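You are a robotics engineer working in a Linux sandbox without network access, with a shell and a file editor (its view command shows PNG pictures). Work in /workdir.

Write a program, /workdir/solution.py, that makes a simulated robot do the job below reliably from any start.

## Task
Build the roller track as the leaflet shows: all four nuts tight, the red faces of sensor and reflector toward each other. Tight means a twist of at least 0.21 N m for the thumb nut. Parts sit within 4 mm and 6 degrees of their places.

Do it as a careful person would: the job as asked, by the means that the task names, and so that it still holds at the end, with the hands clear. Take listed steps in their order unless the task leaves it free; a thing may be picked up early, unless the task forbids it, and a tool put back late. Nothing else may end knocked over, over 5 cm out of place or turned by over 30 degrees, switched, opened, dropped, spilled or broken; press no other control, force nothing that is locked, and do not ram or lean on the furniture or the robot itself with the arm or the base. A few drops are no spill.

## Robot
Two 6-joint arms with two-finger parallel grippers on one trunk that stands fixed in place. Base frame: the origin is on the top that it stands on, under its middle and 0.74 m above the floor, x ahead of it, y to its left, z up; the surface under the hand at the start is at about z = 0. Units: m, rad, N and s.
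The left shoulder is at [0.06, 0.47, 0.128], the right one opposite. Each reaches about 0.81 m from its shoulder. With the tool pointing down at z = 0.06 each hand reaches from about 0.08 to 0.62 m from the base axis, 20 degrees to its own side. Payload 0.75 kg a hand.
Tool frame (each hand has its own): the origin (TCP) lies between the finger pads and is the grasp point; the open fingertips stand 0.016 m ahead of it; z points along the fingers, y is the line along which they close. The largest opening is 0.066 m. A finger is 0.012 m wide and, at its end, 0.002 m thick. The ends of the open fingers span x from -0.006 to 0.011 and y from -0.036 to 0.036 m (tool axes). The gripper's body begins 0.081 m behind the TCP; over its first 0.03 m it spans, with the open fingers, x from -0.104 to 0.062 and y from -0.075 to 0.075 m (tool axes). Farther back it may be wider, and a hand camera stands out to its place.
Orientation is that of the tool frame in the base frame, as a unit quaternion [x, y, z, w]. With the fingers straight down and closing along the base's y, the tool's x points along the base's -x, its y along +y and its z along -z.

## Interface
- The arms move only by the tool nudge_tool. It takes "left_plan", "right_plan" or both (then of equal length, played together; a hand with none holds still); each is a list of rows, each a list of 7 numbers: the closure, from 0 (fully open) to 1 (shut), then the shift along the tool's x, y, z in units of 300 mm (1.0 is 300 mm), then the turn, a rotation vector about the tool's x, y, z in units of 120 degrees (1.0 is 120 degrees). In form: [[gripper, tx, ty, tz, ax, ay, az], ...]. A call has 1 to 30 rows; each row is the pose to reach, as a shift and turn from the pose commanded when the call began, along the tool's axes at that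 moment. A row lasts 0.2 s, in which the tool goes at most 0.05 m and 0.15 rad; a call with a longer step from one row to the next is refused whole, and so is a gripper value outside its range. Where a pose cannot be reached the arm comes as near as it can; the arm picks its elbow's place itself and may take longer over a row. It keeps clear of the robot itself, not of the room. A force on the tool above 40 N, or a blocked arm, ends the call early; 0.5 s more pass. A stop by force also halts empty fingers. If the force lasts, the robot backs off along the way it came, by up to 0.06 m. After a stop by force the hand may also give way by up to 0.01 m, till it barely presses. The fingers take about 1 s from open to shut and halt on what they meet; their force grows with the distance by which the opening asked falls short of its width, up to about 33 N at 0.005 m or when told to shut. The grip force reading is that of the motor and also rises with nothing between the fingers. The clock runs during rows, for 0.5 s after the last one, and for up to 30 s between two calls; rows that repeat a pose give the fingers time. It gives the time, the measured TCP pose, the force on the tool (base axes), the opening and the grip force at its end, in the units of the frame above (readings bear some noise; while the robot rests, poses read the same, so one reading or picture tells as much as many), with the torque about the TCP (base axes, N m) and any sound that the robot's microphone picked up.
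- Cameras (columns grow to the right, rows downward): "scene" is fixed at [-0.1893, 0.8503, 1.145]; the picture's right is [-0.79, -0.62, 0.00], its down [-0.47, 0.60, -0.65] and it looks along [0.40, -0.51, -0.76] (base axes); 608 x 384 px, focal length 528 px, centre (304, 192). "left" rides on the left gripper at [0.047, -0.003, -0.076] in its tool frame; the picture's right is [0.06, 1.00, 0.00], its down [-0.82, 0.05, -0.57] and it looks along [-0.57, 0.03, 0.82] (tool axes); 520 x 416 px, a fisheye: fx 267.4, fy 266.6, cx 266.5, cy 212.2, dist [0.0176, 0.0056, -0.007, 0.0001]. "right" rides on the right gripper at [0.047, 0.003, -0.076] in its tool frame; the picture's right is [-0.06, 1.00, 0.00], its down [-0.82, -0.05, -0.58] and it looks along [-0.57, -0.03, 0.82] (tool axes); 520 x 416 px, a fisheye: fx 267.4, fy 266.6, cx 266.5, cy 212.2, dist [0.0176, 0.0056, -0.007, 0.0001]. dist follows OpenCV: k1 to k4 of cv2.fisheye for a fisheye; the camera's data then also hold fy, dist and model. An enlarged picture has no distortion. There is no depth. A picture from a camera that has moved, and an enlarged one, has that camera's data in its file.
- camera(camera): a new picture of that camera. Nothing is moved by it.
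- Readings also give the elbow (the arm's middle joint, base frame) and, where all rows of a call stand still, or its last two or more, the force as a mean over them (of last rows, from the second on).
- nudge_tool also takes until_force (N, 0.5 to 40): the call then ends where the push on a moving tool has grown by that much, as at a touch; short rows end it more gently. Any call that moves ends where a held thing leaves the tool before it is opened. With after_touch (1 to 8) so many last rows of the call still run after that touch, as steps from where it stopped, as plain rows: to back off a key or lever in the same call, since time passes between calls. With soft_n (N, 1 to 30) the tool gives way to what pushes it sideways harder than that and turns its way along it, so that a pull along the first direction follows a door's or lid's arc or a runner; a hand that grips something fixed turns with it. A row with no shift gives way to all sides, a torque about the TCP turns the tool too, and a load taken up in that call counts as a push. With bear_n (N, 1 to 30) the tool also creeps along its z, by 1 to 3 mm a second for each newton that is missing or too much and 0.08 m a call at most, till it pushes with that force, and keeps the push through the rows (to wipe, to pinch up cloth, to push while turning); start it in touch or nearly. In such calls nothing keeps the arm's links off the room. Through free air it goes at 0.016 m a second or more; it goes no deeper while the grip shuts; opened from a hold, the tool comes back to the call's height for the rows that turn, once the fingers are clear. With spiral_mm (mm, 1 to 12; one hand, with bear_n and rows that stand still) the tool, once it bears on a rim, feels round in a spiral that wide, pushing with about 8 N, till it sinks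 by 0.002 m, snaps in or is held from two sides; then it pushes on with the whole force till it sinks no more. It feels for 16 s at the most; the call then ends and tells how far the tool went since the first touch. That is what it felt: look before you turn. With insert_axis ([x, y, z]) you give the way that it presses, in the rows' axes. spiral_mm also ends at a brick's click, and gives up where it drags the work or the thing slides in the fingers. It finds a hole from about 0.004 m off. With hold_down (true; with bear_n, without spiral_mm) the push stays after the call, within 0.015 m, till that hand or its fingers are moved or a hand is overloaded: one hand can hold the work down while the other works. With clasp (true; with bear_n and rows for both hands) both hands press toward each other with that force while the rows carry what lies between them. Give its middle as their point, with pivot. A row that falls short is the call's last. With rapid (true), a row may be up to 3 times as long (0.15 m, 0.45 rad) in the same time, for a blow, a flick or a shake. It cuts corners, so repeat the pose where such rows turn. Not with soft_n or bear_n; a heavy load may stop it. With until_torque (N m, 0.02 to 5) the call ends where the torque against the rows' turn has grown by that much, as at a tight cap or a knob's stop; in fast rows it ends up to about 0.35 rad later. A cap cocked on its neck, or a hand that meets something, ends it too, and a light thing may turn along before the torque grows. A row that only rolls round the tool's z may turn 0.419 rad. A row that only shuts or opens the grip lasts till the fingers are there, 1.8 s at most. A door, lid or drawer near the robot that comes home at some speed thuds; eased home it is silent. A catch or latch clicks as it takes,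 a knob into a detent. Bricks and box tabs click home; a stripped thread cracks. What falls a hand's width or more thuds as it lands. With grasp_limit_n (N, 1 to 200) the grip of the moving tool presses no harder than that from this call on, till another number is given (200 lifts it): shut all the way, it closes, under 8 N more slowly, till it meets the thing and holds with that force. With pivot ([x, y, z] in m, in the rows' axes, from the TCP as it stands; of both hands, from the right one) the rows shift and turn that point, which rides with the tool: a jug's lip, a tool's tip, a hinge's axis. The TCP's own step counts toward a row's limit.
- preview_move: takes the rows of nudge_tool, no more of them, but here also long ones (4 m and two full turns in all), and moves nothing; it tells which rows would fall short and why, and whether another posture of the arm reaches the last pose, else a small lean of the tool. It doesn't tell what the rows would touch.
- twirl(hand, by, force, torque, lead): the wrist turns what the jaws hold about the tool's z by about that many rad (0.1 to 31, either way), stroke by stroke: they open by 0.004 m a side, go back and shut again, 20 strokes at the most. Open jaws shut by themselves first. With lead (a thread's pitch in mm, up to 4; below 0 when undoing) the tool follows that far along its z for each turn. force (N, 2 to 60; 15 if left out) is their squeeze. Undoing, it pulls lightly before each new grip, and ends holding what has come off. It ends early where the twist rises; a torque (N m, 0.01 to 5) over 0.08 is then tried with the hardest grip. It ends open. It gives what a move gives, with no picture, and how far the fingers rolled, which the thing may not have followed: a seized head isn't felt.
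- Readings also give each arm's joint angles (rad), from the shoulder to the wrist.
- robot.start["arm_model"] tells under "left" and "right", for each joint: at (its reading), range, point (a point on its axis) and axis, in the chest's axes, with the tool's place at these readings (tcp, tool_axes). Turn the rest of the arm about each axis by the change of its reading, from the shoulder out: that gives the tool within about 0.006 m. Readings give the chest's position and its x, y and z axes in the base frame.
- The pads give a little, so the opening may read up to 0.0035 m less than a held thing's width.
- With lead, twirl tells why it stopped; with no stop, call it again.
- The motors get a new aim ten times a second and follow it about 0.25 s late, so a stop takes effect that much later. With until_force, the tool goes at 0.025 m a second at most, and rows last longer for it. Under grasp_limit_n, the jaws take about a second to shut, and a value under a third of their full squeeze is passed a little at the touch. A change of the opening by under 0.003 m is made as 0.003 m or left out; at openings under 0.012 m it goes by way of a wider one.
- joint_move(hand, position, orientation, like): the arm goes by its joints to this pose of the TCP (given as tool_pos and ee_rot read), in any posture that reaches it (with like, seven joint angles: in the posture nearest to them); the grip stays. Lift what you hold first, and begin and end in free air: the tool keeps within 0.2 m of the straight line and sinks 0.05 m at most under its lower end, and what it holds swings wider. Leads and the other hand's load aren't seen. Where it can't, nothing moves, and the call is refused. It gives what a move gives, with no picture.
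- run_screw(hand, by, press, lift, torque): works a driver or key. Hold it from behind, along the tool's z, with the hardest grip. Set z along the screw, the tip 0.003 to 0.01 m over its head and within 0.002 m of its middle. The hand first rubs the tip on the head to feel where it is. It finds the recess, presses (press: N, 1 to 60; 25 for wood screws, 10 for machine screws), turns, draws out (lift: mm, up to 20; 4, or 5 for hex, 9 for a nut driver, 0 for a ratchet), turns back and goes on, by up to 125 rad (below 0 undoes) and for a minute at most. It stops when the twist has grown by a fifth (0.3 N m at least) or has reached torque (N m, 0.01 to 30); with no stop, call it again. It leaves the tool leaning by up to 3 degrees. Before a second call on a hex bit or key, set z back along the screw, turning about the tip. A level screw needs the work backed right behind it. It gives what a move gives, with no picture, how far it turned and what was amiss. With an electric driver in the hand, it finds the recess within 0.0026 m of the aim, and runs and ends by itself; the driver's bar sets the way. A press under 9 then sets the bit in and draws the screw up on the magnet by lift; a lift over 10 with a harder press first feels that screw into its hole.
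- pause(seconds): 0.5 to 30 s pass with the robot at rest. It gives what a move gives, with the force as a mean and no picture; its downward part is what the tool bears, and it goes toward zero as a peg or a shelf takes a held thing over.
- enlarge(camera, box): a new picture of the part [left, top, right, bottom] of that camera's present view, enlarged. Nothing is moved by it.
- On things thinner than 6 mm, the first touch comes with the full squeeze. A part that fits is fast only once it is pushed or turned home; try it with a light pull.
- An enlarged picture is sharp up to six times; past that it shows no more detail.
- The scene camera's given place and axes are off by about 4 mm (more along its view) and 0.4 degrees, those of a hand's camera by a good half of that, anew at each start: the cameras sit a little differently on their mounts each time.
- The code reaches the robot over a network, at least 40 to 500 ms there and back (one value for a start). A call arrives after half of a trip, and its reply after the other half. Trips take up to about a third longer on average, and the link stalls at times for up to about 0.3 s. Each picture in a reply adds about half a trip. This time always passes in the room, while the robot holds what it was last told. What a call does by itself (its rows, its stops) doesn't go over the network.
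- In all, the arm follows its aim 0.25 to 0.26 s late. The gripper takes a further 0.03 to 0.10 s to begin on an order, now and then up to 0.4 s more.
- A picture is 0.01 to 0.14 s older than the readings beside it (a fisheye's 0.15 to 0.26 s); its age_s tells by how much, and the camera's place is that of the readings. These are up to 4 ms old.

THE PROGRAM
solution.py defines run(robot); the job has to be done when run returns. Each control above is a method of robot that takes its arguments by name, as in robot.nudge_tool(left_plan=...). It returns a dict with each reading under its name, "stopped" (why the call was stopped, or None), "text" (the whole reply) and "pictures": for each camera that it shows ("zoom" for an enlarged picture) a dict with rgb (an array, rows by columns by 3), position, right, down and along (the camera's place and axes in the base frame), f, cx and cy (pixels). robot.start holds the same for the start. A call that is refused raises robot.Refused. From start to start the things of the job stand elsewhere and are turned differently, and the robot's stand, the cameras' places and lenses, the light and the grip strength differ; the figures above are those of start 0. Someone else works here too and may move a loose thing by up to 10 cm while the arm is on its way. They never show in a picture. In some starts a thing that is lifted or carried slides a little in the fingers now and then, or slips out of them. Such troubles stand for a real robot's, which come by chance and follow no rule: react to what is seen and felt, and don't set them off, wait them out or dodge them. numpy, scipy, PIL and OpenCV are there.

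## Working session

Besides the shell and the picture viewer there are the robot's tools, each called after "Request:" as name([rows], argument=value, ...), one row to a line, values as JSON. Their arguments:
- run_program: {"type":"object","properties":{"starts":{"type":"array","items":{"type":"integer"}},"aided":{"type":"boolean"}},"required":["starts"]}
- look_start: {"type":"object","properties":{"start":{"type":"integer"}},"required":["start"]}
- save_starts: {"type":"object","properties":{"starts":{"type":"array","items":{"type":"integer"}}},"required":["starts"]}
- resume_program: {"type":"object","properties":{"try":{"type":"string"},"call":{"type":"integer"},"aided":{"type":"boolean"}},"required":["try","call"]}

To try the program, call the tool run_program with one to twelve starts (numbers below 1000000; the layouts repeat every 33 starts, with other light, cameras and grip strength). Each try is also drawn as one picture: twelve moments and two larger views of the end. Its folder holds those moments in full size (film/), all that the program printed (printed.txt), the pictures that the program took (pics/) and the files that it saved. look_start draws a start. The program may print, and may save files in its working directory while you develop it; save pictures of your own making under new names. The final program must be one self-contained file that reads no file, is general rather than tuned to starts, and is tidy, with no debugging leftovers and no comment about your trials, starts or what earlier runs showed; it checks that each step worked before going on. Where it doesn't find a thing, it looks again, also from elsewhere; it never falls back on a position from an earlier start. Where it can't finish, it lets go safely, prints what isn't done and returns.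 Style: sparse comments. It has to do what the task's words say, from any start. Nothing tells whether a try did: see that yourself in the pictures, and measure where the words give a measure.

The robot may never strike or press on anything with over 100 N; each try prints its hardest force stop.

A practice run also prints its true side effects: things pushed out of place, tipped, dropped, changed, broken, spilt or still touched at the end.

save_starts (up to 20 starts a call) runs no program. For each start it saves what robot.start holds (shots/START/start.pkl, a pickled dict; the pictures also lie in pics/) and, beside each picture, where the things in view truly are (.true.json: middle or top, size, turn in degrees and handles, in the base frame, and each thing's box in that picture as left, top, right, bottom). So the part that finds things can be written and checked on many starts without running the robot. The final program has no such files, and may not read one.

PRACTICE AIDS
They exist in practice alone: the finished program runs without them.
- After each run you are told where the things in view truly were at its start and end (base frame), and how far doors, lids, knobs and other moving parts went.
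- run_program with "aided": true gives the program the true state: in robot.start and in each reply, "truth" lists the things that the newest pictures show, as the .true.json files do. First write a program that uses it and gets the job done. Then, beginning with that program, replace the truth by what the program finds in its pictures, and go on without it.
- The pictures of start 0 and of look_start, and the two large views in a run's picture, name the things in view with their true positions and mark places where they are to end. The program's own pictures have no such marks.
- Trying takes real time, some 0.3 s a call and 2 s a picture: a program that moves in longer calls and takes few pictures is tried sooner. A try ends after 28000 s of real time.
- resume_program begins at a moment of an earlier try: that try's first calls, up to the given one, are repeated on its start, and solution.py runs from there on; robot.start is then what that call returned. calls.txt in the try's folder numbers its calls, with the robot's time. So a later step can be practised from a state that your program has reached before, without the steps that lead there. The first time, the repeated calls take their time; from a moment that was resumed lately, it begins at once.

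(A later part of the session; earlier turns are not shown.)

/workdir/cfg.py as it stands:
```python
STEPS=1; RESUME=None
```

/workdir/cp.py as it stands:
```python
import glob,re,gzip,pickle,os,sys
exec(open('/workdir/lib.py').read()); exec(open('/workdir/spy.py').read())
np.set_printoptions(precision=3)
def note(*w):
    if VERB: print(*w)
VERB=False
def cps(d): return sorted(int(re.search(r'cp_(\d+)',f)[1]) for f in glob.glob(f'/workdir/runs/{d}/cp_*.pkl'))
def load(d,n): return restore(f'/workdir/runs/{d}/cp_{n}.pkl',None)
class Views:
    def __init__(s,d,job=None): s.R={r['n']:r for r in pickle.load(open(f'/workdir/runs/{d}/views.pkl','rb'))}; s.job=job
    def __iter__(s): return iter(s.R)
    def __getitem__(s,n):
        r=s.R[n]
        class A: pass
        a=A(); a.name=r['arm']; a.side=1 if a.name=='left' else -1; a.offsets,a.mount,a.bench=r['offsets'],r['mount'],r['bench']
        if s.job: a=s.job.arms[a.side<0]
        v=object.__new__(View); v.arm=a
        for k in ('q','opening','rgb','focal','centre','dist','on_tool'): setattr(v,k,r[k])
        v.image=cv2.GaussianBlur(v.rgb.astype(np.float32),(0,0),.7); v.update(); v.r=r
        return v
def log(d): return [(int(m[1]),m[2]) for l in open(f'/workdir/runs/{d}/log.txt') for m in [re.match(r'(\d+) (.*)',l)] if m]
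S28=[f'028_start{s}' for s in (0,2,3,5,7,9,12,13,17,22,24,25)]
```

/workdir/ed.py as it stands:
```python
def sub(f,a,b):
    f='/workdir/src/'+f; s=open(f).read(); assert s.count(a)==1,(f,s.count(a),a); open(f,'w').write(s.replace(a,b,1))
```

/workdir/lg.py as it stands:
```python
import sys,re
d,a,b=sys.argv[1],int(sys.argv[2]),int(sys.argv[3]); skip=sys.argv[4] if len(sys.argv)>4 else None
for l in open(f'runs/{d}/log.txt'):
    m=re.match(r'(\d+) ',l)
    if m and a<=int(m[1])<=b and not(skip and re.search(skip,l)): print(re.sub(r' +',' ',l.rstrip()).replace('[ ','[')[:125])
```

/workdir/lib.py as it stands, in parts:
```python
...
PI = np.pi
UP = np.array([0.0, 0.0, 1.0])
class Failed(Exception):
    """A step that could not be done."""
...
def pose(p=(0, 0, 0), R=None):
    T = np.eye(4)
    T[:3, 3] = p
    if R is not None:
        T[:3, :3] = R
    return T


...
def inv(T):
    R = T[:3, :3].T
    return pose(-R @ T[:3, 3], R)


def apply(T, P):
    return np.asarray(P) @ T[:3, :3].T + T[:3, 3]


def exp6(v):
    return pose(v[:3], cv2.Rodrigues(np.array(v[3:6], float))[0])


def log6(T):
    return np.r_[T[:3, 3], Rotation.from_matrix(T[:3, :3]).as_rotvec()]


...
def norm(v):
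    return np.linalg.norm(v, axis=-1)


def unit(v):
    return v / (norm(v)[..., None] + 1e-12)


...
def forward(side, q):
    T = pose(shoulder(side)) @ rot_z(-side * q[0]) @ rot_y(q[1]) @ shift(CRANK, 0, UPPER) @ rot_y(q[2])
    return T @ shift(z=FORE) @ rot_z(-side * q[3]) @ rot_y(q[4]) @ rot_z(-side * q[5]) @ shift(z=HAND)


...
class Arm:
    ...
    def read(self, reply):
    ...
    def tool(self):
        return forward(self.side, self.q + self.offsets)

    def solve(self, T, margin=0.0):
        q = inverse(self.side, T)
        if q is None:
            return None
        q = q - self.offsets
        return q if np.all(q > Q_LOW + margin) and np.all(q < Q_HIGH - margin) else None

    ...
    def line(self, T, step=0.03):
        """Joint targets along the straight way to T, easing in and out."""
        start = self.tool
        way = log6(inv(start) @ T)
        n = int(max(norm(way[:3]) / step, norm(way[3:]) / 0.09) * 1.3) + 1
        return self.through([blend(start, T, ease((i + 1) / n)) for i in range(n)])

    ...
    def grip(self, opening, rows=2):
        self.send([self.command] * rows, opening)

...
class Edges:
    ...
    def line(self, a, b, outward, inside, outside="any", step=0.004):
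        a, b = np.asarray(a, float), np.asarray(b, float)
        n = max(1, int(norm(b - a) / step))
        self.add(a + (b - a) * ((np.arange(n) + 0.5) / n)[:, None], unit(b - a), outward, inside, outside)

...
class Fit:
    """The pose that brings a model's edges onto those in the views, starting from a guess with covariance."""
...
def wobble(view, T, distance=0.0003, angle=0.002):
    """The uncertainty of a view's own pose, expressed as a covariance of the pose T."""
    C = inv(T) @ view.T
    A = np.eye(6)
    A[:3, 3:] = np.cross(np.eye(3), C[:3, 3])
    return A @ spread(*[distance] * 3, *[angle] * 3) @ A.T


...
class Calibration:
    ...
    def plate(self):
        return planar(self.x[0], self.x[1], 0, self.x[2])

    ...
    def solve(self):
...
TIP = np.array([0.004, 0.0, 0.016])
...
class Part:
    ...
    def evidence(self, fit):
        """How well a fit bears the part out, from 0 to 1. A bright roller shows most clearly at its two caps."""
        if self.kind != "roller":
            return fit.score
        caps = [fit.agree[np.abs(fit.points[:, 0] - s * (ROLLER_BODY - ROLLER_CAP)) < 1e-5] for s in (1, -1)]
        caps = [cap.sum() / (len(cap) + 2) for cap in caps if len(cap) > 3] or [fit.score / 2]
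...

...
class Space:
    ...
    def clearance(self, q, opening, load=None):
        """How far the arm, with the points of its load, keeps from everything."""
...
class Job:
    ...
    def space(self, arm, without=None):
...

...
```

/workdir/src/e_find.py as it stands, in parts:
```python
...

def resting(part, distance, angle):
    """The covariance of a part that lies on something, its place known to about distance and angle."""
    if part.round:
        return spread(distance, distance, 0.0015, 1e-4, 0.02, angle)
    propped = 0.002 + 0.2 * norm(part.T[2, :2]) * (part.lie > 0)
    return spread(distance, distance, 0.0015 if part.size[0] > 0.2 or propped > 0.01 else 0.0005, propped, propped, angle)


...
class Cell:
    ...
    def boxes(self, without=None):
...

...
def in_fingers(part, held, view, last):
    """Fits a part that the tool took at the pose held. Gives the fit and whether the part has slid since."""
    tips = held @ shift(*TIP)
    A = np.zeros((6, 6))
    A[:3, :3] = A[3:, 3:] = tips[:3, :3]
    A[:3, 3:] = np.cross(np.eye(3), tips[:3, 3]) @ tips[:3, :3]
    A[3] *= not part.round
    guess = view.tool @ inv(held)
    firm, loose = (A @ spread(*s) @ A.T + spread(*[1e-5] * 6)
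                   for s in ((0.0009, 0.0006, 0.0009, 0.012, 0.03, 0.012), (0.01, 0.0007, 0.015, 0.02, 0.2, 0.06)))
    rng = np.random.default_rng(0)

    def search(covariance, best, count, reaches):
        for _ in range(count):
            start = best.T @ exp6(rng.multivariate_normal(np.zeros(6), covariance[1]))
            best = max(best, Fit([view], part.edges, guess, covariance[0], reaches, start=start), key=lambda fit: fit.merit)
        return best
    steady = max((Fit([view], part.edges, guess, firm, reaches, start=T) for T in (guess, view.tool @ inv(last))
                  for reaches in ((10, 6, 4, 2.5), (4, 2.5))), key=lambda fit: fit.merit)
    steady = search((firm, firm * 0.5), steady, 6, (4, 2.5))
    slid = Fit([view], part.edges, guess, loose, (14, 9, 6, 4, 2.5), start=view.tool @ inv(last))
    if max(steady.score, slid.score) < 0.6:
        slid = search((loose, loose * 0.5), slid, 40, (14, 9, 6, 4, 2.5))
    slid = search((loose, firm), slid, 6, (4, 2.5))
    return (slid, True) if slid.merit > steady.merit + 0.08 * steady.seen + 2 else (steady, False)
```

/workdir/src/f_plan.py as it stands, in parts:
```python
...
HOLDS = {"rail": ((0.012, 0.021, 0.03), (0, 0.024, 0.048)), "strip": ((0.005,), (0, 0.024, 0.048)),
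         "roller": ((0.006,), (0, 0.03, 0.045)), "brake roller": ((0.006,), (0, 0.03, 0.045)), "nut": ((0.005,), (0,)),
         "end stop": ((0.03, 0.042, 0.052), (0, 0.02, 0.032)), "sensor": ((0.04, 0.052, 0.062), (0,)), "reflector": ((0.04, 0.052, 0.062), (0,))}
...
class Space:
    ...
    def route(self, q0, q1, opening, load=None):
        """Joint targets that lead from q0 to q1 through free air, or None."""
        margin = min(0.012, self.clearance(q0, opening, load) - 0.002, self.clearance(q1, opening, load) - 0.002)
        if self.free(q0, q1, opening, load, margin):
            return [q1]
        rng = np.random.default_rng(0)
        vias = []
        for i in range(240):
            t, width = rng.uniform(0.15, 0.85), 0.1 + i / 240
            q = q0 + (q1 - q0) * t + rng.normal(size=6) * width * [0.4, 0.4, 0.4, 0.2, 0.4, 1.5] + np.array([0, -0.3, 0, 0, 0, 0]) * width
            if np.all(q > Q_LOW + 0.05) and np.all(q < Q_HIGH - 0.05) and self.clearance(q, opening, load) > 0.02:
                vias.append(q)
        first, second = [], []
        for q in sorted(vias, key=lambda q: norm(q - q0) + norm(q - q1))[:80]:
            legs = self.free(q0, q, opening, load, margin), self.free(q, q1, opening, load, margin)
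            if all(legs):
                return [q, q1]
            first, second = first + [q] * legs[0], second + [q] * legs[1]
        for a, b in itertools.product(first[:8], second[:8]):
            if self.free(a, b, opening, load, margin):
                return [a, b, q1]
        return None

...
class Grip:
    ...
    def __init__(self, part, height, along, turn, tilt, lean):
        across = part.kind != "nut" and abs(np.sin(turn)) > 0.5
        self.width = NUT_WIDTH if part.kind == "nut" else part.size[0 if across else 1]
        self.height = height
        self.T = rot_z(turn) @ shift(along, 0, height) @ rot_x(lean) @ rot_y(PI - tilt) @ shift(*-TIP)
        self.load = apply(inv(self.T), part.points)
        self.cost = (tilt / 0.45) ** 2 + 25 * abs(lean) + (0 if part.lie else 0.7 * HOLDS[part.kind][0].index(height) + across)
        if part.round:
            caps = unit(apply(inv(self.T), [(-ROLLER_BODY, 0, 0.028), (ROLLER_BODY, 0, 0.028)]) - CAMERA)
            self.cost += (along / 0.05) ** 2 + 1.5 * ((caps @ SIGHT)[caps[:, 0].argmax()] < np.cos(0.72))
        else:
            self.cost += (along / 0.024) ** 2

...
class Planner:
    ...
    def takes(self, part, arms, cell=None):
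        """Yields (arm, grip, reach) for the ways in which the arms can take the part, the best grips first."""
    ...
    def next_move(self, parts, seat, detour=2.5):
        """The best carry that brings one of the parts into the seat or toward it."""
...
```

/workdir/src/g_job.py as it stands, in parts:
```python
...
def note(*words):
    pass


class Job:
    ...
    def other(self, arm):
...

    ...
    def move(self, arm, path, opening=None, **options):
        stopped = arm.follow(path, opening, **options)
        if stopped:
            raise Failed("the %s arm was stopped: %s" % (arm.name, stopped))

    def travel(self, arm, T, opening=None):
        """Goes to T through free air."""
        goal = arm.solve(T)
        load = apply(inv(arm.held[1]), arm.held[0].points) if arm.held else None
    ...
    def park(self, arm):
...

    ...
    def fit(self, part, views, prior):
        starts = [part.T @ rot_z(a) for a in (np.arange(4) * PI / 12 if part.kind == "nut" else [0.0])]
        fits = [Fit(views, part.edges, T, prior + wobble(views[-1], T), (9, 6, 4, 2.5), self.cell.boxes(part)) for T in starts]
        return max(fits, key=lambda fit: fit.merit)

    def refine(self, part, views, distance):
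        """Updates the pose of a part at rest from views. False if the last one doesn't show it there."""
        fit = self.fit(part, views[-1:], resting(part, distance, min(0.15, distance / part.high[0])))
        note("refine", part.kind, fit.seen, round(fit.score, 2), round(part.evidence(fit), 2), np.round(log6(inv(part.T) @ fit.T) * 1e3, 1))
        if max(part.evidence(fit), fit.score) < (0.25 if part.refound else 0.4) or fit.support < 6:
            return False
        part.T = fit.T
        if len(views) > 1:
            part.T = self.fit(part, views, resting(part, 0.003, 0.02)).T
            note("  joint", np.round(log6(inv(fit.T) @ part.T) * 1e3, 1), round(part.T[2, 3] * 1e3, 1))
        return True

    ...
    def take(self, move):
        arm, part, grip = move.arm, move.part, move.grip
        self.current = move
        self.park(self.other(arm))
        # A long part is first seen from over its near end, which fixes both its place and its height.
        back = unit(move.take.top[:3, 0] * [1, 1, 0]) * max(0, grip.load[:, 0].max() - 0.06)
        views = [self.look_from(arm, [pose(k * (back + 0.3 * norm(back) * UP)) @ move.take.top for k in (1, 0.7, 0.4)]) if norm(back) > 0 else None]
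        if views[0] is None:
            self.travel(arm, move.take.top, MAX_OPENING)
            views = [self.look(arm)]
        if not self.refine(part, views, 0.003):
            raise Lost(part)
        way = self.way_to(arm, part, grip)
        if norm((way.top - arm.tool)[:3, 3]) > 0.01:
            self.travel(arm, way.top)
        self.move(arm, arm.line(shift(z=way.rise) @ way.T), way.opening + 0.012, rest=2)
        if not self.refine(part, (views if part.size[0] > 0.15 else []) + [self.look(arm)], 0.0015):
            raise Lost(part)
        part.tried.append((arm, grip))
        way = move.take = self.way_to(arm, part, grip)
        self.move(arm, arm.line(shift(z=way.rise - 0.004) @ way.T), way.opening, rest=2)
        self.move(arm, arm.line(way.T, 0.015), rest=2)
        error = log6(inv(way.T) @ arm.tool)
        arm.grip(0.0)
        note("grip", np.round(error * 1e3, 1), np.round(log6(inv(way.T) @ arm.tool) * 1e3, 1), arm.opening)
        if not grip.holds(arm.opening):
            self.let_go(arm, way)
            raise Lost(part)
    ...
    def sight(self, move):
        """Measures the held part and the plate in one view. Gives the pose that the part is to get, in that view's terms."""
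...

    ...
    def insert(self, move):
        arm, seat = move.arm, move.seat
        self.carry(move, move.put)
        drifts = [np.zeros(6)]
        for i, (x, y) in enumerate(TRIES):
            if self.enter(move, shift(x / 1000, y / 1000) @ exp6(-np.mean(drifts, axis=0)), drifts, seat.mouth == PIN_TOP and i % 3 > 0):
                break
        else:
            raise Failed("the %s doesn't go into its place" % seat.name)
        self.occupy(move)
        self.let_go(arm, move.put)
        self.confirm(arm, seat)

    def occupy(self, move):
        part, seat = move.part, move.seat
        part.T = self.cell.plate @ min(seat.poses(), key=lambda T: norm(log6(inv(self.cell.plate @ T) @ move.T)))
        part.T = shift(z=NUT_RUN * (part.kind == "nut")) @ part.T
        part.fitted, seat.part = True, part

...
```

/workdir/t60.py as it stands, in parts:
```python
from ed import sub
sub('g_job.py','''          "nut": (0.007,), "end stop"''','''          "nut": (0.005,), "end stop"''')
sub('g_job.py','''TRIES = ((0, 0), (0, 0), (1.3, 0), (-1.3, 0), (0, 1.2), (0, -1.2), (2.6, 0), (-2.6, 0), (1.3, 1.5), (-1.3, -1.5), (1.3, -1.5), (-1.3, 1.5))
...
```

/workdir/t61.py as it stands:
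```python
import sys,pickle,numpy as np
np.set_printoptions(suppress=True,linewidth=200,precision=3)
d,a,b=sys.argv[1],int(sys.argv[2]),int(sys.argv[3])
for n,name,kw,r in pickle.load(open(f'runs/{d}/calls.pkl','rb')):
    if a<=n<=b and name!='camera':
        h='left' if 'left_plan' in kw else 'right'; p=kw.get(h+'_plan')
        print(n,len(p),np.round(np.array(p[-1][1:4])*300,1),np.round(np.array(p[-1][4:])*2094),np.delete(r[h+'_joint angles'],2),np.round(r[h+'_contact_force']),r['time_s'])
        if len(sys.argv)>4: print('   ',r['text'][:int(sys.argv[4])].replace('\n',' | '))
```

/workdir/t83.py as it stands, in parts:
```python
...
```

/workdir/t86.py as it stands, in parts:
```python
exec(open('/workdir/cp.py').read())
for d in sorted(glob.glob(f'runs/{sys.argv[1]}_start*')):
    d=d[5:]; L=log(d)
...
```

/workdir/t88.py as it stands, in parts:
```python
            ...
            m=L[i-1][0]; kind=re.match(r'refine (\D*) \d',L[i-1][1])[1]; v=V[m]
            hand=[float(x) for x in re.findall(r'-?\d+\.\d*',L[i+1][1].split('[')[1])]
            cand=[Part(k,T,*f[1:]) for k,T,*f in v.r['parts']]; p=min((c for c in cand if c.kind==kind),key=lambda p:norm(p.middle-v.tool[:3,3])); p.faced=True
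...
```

```bash
cd /workdir && cat > t89.py <<'E'
exec(open('/workdir/cp.py').read())
for d in sorted(glob.glob(f'runs/{sys.argv[1]}_start*')):
    d=d[5:]; L=log(d); o=[]
    for i,(n,l) in enumerate(L):
        if 'SLID' in l:
            x=[float(v) for v in re.findall(r'-?\d+\.\d*',l.split('[')[1])]; w=l.split()
            if max(map(abs,x[:3]))>4.5 or max(map(abs,x[3:]))>130: o.append('%d %s %s (%d %d %d|%d %d %d)'%(n,w[2][:4],w[w.index('SLID')-1],*x))
    print(d[-2:],'; '.join(o))
E
python t89.py 032; python lg.py 032_start12 612 642 | cut -c1-120;  python lg.py 032_start12 765 775 | cut -c1-100; python lg.py 032_start12 520 528 | cut -c1-100;
```

```text
t0 545 nut 0.75 (-1 2 5|-9 -3 6)
t1 1099 refl 0.97 (-4 0 5|0 47 11)
12 147 rail 0.74 (1 0 -9|-8 0 0); 149 rail 0.71 (-1 0 8|4 -15 0)
13 1141 refl 0.9 (0 0 4|-2 -5 5)
17 122 nut 0.72 (1 0 4|0 49 8); 466 nut 0.35 (0 0 0|-5 160 37); 469 nut 0.83 (-1 0 1|-26 -158 115); 752 nut 0.73 (-1 0 6|0 -37 -19); 774 nut 0.38 (2 0 32|4 130 -3); 779 nut 0.34 (3 0 12|-2 -50 14); 782 nut 0.45 (15 0 11|-10 458 11); 788 nut 0.49 (5 0 -14|-11 129 17); 795 nut 0.45 (3 0 -14|-1 120 8); 928 nut 0.7 (2 -1 5|0 -10 25)
t2 124 rail 0.8 (0 0 -8|-4 21 3); 126 rail 0.7 (-1 0 7|-5 -14 0)
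24 1115 refl 0.62 (0 0 5|-9 -2 6)
t3 695 nut 0.86 (0 0 4|-14 16 -7)
t4 
t5 854 nut 0.88 (0 1 4|40 -26 -4)
t8 95 rail 0.8 (-1 0 -6|1 -1 -2); 297 roll 0.67 (2 0 -5|0 -220 0); 462 nut 0.76 (1 0 -1|6 1 -131); 573 nut 0.66 (-2 0 0|-6 138 25); 720 nut 0.73 (0 -1 0|-157 91 -5); 810 nut 0.72 (0 0 5|-48 28 -4); 1031 refl 0.77 (0 0 -21|3 -52 0)
t9 
613 stroke 2.79 0.06 0.0306 [15.5 16.3 -2. ] [0.3 1.8 0.7]
617 stroke 2.79 0.14 0.0302 [-6.1 -7.3 -12.6] [-0.3 0.4 0.4]
621 ! nudge_tool stopped in row 23 (right hand): the held thing left the tool; the commanded pose is now the measured on
621 stroke 2.52 0.16 0.0 [9.6 10.2 3.6] [4.4 -23.4 0.6]
626 pull [0. 38. 45.]
626 stroke 0.02 0.38 0.0304 [3.3 2.3 2.9] [-0. 0.7 -3.5]
628 turned 39.13271661559567
631 == right nut -> [0.177 0.007] 2.5 tilt 0
633 refine nut 56 0.93 0.93 [-0.8 0.7 0.1 0.1 0.1 976.2]
635 refine nut 55 0.77 0.77 [-0.1 0.2 0.2 0. -0.1 41.6]
638 grip [-1. 3.5 -44. 23.4 -19.7 301.8] [-1. 3.7 -43.5 23.1 -19.6 295.1] 0.0
641 FAILED the nut is not where it should be
765 refine nut 60 0.43 0.43 [0.4 0.5 0.1 0.1 -0.1 2.7]
768 grip [0.1 -0.3 1.2 0.8 1.6 7.4] [0.8 -0. 1.7 -2.1 8.3 2.3] 0.0307
771 in hand nut 44 0.79 SLID [0.6 -0.4 3. 36.5 -8.5 -7.8]
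771 FAILED there is no free way for the right arm
773 in hand nut 43 0.8 [0.3 -0.2 -0.1 2.9 0.3 0.6]
775 in hand nut 43 0.92 [0. -0.4 0.3 -0.6 1.4 0.1]
521 pull [0. 9. 7. 8. 3. 5. 4.]
521 stroke 0.22 0.07 0.0305 [-6.4 3.8 0.4] [-0.2 0.6 -2.8]
525 ! nudge_tool stopped in row 24 (left hand): the force on the tool passed its limit at 43 N (the 
525 stroke 2.49 0.16 0.0 [-1. 0.5 -1.2] [-23.2 2.9 0.5]
```

```bash
cd /workdir && python t61.py 032_start12 632 639; python t83.py 032_start12 522 528;  python t83.py 032_start12 616 623; python - <<'E'
import pickle,gzip
try: C=pickle.load(open('/workdir/runs/032_start12/calls.pkl','rb'))
except: C=pickle.load(gzip.open('/workdir/runs/032_start12/calls.pkl','rb'))
for n,name,kw,r in C:
    if n in(634,636,637,525): print(n,r['text'][:330].replace('\n',' '))
E
```

```text
632 23 [ 457.2 -178.5   -0.7] [ 63. -12. 641.] [-0.386 -0.67   2.473  0.035  1.312 -0.494] [ 5. -2.  5.] 1545.0
634 17 [ 4.5  4.5 87.2] [ -98.   69. -965.] [-0.379 -0.539  2.588  0.054  1.131 -1.1  ] [ 0. -2.  6.] 1548.5
636 8 [ 1.9 -1.4 36.2] [ -32.   32. -405.] [-0.375 -0.517  2.592  0.052  1.114 -1.148] [-1. -0.  5.] 1550.4
637 8 [ 3.2 -2.3 52.5] [ -23.   29. -349.] [-0.372 -0.497  2.611  0.051  1.079 -1.199] [ 1. -0.  5.] 1551.6
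638 2 [0. 0. 0.] [0. 0. 0.] [-0.372 -0.496  2.613  0.051  1.077 -1.206] [ 1. -0.  4.] 1553.5
639 2 [0. 0. 0.] [0. 0. 0.] [-0.37  -0.492  2.613  0.047  1.077 -1.208] [ 4. -2.  1.] 1555.3
522 2 [439.7 178.1  71.2] yaw 2.17 F [4.4, -3.8, 2.3] M [0.29, 0.21, 0.02] 0.0435 0.1 
523 4 [440.9 177.3  75.5] yaw 2.39 F [12.5, -9.8, -0.2] M [0.05, 0.19, 0.02] 0.0435 0.1 
524 2 [440.7 177.2  75.6] yaw 2.39 F [12.9, -9.4, 0.0] M [0.05, 0.36, -0.01] 0.0301 25.8 
525 28 [417.2 180.8  74.6] yaw -0.10 F [-1.0, 0.5, -1.2] M [-0.26, -0.17, 0.03] 0.0 20.7 S
526 2 [416.2 181.5  74.8] yaw -0.10 F [-7.3, 6.0, -2.4] M [-0.17, -0.28, -0.03] 0.0426 0.0 
527 25 [440.4 178.7  71.7] yaw 2.39 F [-8.3, 5.8, -1.7] M [-0.24, -0.12, 0.02] 0.0426 0.0 
528 2 [439.8 178.   71.4] yaw 2.38 F [-8.3, 5.3, 0.0] M [-0.14, -0.39, 0.01] 0.0304 26.1 
616 2 [436.  -75.4  75.6] yaw -2.41 F [8.1, 7.4, 7.6] M [-0.33, 0.36, 0.11] 0.0304 25.7 
617 28 [436.9 -75.4  76.2] yaw 1.08 F [-6.1, -7.3, -12.6] M [0.22, -0.37, 0.12] 0.0302 26.3 
618 2 [436.7 -74.8  76.6] yaw 1.07 F [15.4, 16.1, -0.2] M [-0.37, 0.15, 0.04] 0.0433 0.0 
619 28 [437.9 -76.4  75.3] yaw -2.42 F [-14.8, -15.1, -3.4] M [0.31, -0.17, -0.03] 0.0433 0.1 
620 2 [436.5 -74.7  75.3] yaw -2.41 F [4.8, 4.3, 5.2] M [-0.26, 0.32, -0.02] 0.0306 26.5 
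621 28 [442.1 -98.6  75.7] yaw 1.36 F [9.6, 10.2, 3.6] M [-0.2, 0.25, 0.0] 0.0 20.0 S
622 2 [442.6 -98.9  75.9] yaw 1.35 F [0.4, -0.4, 0.3] M [-0.13, 0.19, -0.01] 0.0433 0.0 
623 26 [436.1 -73.9  71.7] yaw -2.41 F [-5.1, -6.5, -1.3] M [0.31, -0.15, 0.0] 0.0433 0.1 
525 time_s: 1172.2 left_tool_pos: [0.4143, 0.18, 0.0908] left_ee_rot: [0.997, -0.051, -0.034, -0.036] left_contact_force: [-1.0, 0.5, -1.2] left_moment: [-0.26, -0.17, 0.03] left_opening: 0.0 left_gripper_force: 20.7 left_joint angles: [0.693, 0.466, 0.0, 1.374, -0.017, 1.398, -2.546] left_elbow: [0.2051, 0.3499, 0.3691] right_tool_
634 time_s: 1548.5 left_tool_pos: [0.2881, 0.4591, 0.2574] left_ee_rot: [-0.022, 0.999, 0.019, -0.014] left_contact_force: [0.5, -0.3, 0.1] left_moment: [0.0, 0.01, 0.0] left_opening: 0.0656 left_gripper_force: 0.1 left_joint angles: [0.079, -0.408, 0.0, 1.878, -0.035, 1.702, 0.117] left_elbow: [-0.0041, 0.4749, 0.4271] right_tool_p
636 time_s: 1550.4 left_tool_pos: [0.2881, 0.4591, 0.2574] left_ee_rot: [-0.022, 0.999, 0.019, -0.014] left_contact_force: [0.2, 0.5, 0.1] left_moment: [0.02, -0.01, -0.01] left_opening: 0.0656 left_gripper_force: 0.0 left_joint angles: [0.079, -0.408, 0.0, 1.878, -0.035, 1.702, 0.117] left_elbow: [-0.0041, 0.4749, 0.4271] right_too
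637 time_s: 1551.6 left_tool_pos: [0.2881, 0.4591, 0.2574] left_ee_rot: [-0.022, 0.999, 0.019, -0.014] left_contact_force: [0.8, 0.1, 0.9] left_moment: [-0.01, 0.02, -0.02] left_opening: 0.0656 left_gripper_force: 0.1 left_joint angles: [0.079, -0.408, 0.0, 1.878, -0.035, 1.702, 0.117] left_elbow: [-0.0041, 0.4749, 0.4271] right_too
```

```bash
cd /workdir && cat > t90.py <<'E'
exec(open('cp.py').read())
d='032_start12'; job=load(d,771); m=job.current; arm=m.arm
print([l for n,l in log(d) if 760<=n<=790 and l.startswith('==')])
sp=job.space(arm); load_=apply(inv(arm.held[1]),arm.held[0].points)
T=m.put.top@inv(m.grip.T)@arm.held[1]; q=arm.solve(T)
print(arm.q,q,arm.tool[:3,3],T[:3,3],sp.clearance(arm.q,arm.opening,load_),sp.clearance(q,arm.opening,load_))
print(np.round([sp.clearance(arm.q+(q-arm.q)*t,arm.opening,load_) for t in np.linspace(0,1,21)],3))
d='032_start24'; job=load(d,860); print(job.lost.middle, [l for n,l in log(d) if 860<=n<=880 and l[:2] in('==','fo')], job.cell.plate[:3,3], job.cell.leaflet[:3,3])
import pickle
for dd in glob.glob('runs/032_start*'):
    try: C=pickle.load(open(dd+'/calls.pkl','rb'))
    except: C=pickle.load(gzip.open(dd+'/calls.pkl','rb'))
    s=[(n,str(v)[:40]) for n,name,kw,r in C for k,v in r.items() if 'sound' in k and v]
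    print(dd[-2:],s[:8],end=' ')
E
timeout 200 python t90.py
```

```text
['== right nut -> nut 4 2.0 tilt 25', '== right nut -> nut 4 2.4 tilt 16']
[0.119 0.477 1.286 0.401 1.092 2.227] [ 1.223  0.102  1.851 -0.303  0.887 -2.185] [ 0.589 -0.342  0.128] [ 0.254 -0.086  0.124] 0.014795501440102752 0.030179368869616877
[ 0.015 -0.004 -0.024 -0.022 -0.02   0.001 -0.006  0.013  0.026  0.047  0.05   0.046  0.042  0.042  0.044  0.055  0.062  0.046  0.033  0.03   0.03 ]
[ 0.684 -0.27   0.009] ['found nut 0 [ 0.683 -0.27   0.009] 0.94', '== right nut -> nut 4 6.9 tilt 45'] [0.355 0.045 0.   ] [0.537 0.004 0.   ]
24 [] 12 [] t2 [] t9 [] t4 [] 17 [] t8 [] 13 [] t5 [] t0 [] t1 [] t3 [] 
```

```bash
cd /workdir && cat > p1.py <<'E'
from ed import sub
# route: vias near the ends too
sub('f_plan.py','t, width = rng.uniform(0.15, 0.85), 0.1 + i / 240','t, width = np.clip(rng.uniform(-0.2, 1.2), 0, 1), 0.1 + i / 400')
sub('f_plan.py','for i in range(240):','for i in range(400):')
sub('f_plan.py','norm(q - q0) + norm(q - q1))[:80]','norm(q - q0) + norm(q - q1))[:200]')
sub('f_plan.py','itertools.product(first[:8], second[:8])','itertools.product(first[:12], second[:12])')
sub('f_plan.py','"nut": ((0.005,), (0,))','"nut": ((0.005, 0.0085), (0,))')
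sub('f_plan.py','0.7 * HOLDS[part.kind][0].index(height) + across','(2 if part.kind == "nut" else 0.7) * HOLDS[part.kind][0].index(height) + across')
# refine
sub('e_find.py','''def resting(part, distance, angle):''','''def resting(part, distance, angle, height=0.0005):''')
sub('e_find.py','0.0015 if part.size[0] > 0.2 or propped > 0.01 else 0.0005,','0.0015 if part.size[0] > 0.2 or propped > 0.01 else height,')
sub('g_job.py','''np.arange(4) * PI / 12 if part.kind == "nut"''','''np.arange(-1, 3) * PI / 12 if part.kind == "nut"''')
sub('g_job.py','''        fit = self.fit(part, views[-1:], resting(part, distance, min(0.15, distance / part.high[0])))
        note("refine", part.kind, fit.seen, round(fit.score, 2), round(part.evidence(fit), 2), np.round(log6(inv(part.T) @ fit.T) * 1e3, 1))
        if max(part.evidence(fit), fit.score) < (0.25 if part.refound else 0.4) or fit.support < 6:
            return False
''','''        def quality(fit):
            return max(part.evidence(fit), fit.score) * (fit.support > 6)
        fit = self.fit(part, views[-1:], resting(part, distance, min(0.15, distance / part.high[0]), 0.0015))
        note("refine", part.kind, fit.seen, round(fit.score, 2), round(part.evidence(fit), 2), np.round(log6(inv(part.T) @ fit.T) * 1e3, 1))
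        if quality(fit) < 0.45:
            wide = resting(part, 0.008, min(0.3, 0.008 / part.high[0]))
            moved = max((Fit(views[-1:], part.edges, part.T, wide + wobble(views[-1], part.T), (9, 6, 4, 2.5), self.cell.boxes(part), part.T @ exp6(step))
                         for step in self.rng.multivariate_normal(np.zeros(6), wide, 24)), key=lambda fit: fit.merit)
            note("  wide", moved.seen, round(quality(moved), 2), np.round(log6(inv(part.T) @ moved.T) * 1e3, 1))
            if quality(moved) > max(quality(fit) + 0.2, 0.5):
                fit = moved
        if quality(fit) < (0.15 if part.refound or distance < 0.002 else 0.28):
            return False
''')
# in-hand plausibility
sub('e_find.py','''    return (slid, True) if slid.merit > steady.merit + 0.08 * steady.seen + 2 else (steady, False)
''','''    tips = apply(inv(slid.T) @ view.tool, TIP)
    plausible = slid.score > 0.5 and -0.004 < tips[2] < part.size[2] and np.all(np.abs(tips[:2]) < part.high[:2] + 0.003)
    return (slid, True) if plausible and slid.merit > steady.merit + 0.08 * steady.seen + 2 else (steady, False)
''')
# falling short
sub('g_job.py','''            raise Failed("the %s arm was stopped: %s" % (arm.name, stopped))
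''','''            raise Failed("the %s arm was stopped: %s" % (arm.name, stopped))
        miss = log6(inv(forward(arm.side, path[-1])) @ forward(arm.side, arm.q))
        if options.get("free", True) and (norm(miss[:3]) > 0.02 or norm(miss[3:]) > 0.12):
            raise Failed("the %s arm fell short" % arm.name)
''')
sub('g_job.py','''        part.tried.append((arm, grip))
''','')
sub('g_job.py','''        self.current = move
        self.park(self.other(arm))
''','''        self.current = move
        part.tried.append((arm, grip))
        self.park(self.other(arm))
''')
# strips
sub('g_job.py','''            raise Failed("the %s doesn't go into its place" % seat.name)
''','''            raise Failed("the %s doesn't go into its place" % seat.name)
        if seat.kind == "strip":
            self.settle(move)
''')
sub('g_job.py','''    def occupy(self, move):''','''    def settle(self, move):
        """Wipes a strip outward against the studs, so that it doesn't stay on the end of a roller."""
        arm, part = move.arm, move.part
        outward = unit((move.T - self.cell.plate)[:3, 3] * [1, 1, 0])
        goal = self.sight(move)
        for way in (0.0015, 0.003, 0.0045):
            self.move(arm, arm.line(pose(way * outward - 0.0015 * UP) @ goal @ arm.held[1]), free=False, rest=2)
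            goal = self.sight(move)
            ends = apply(inv(goal) @ part.T, np.outer([1, -1], [0.1, 0, 0]))
            note("  settle", np.round(ends * 1e3, 1).ravel(), arm.force)
            if ends[:, 2].max() < 0.002:
                break

    def occupy(self, move):''')
E
python p1.py; ./mk.sh 1; cat > t90.py <<'E'
exec(open('cp.py').read())
import time
d='032_start12'; job=load(d,771); m=job.current; arm=m.arm
sp=job.space(arm); load_=apply(inv(arm.held[1]),arm.held[0].points)
T=m.put.top@inv(m.grip.T)@arm.held[1]; q=arm.solve(T); t=time.time()
print(sp.route(arm.q,q,arm.opening,load_),time.time()-t)
d='032_start24'; job=load(d,860); P=Planner(job.cell,job.arms,job.seats); t=time.time()
for a,g,w in itertools.islice(P.takes(job.lost,job.arms),8): print(a.name,g.height,round(np.degrees(np.arccos(-g.T[2,2]))),round(g.cost,1),round(w.cost,1))
s=[s for s in job.seats if not s.done][0]; m=P.next_move([job.lost],s); print(m and m.cost,time.time()-t)
E
timeout 200 python t90.py
```

```text
[array([0.183, 0.175, 1.586, 0.205, 1.195, 0.549]), array([ 1.223,  0.102,  1.851, -0.303,  0.887, -2.185])] 2.152906894683838
right 0.0085 25 2.9 6.0
right 0.0085 35 3.8 5.5
right 0.0085 35 3.8 6.4
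right 0.0085 35 3.8 6.3
right 0.0085 45 5.0 2.8
right 0.0085 54 6.4 1.3
8.47182929635243 7.982126951217651
```

```bash
cd /workdir; wc -l src/*.py; cat mk.sh build.sh devmain.py
```

```text
   286 src/a_base.py
   321 src/b_vision.py
   110 src/c_calib.py
   163 src/d_parts.py
   278 src/e_find.py
   398 src/f_plan.py
   604 src/g_job.py
  2160 total
#!/bin/bash
# mk.sh STEPS [checkpoint]
cd /workdir; if [ -n "$2" ]; then R="'/workdir/runs/$2'"; else R=None; fi
echo "STEPS=$1; RESUME=$R" > cfg.py; ./build.sh "spy.py ${MAIN:-devmain.py} cfg.py"; python -c "import solution"
#!/bin/bash
cd /workdir; cat src/*.py > lib.py; cat src/*.py $1 > solution.py
def run(robot):
    import traceback
    job=start_job(robot,RESUME)
    try:
        if not RESUME:
            job.survey(); note('parts',len(job.cell.parts))
        job.seats=job.seats[:STEPS] if STEPS>1 else job.seats
        job.build()
    except Exception as e:
        note(traceback.format_exc()[-700:]); print('EXC',repr(e))
    try: job.finish()
    except Exception as e: print('FINISH',repr(e))
    print([s.name for s in job.seats if not s.done],sum('FAILED' in l for l in LOG))
    finish()
```

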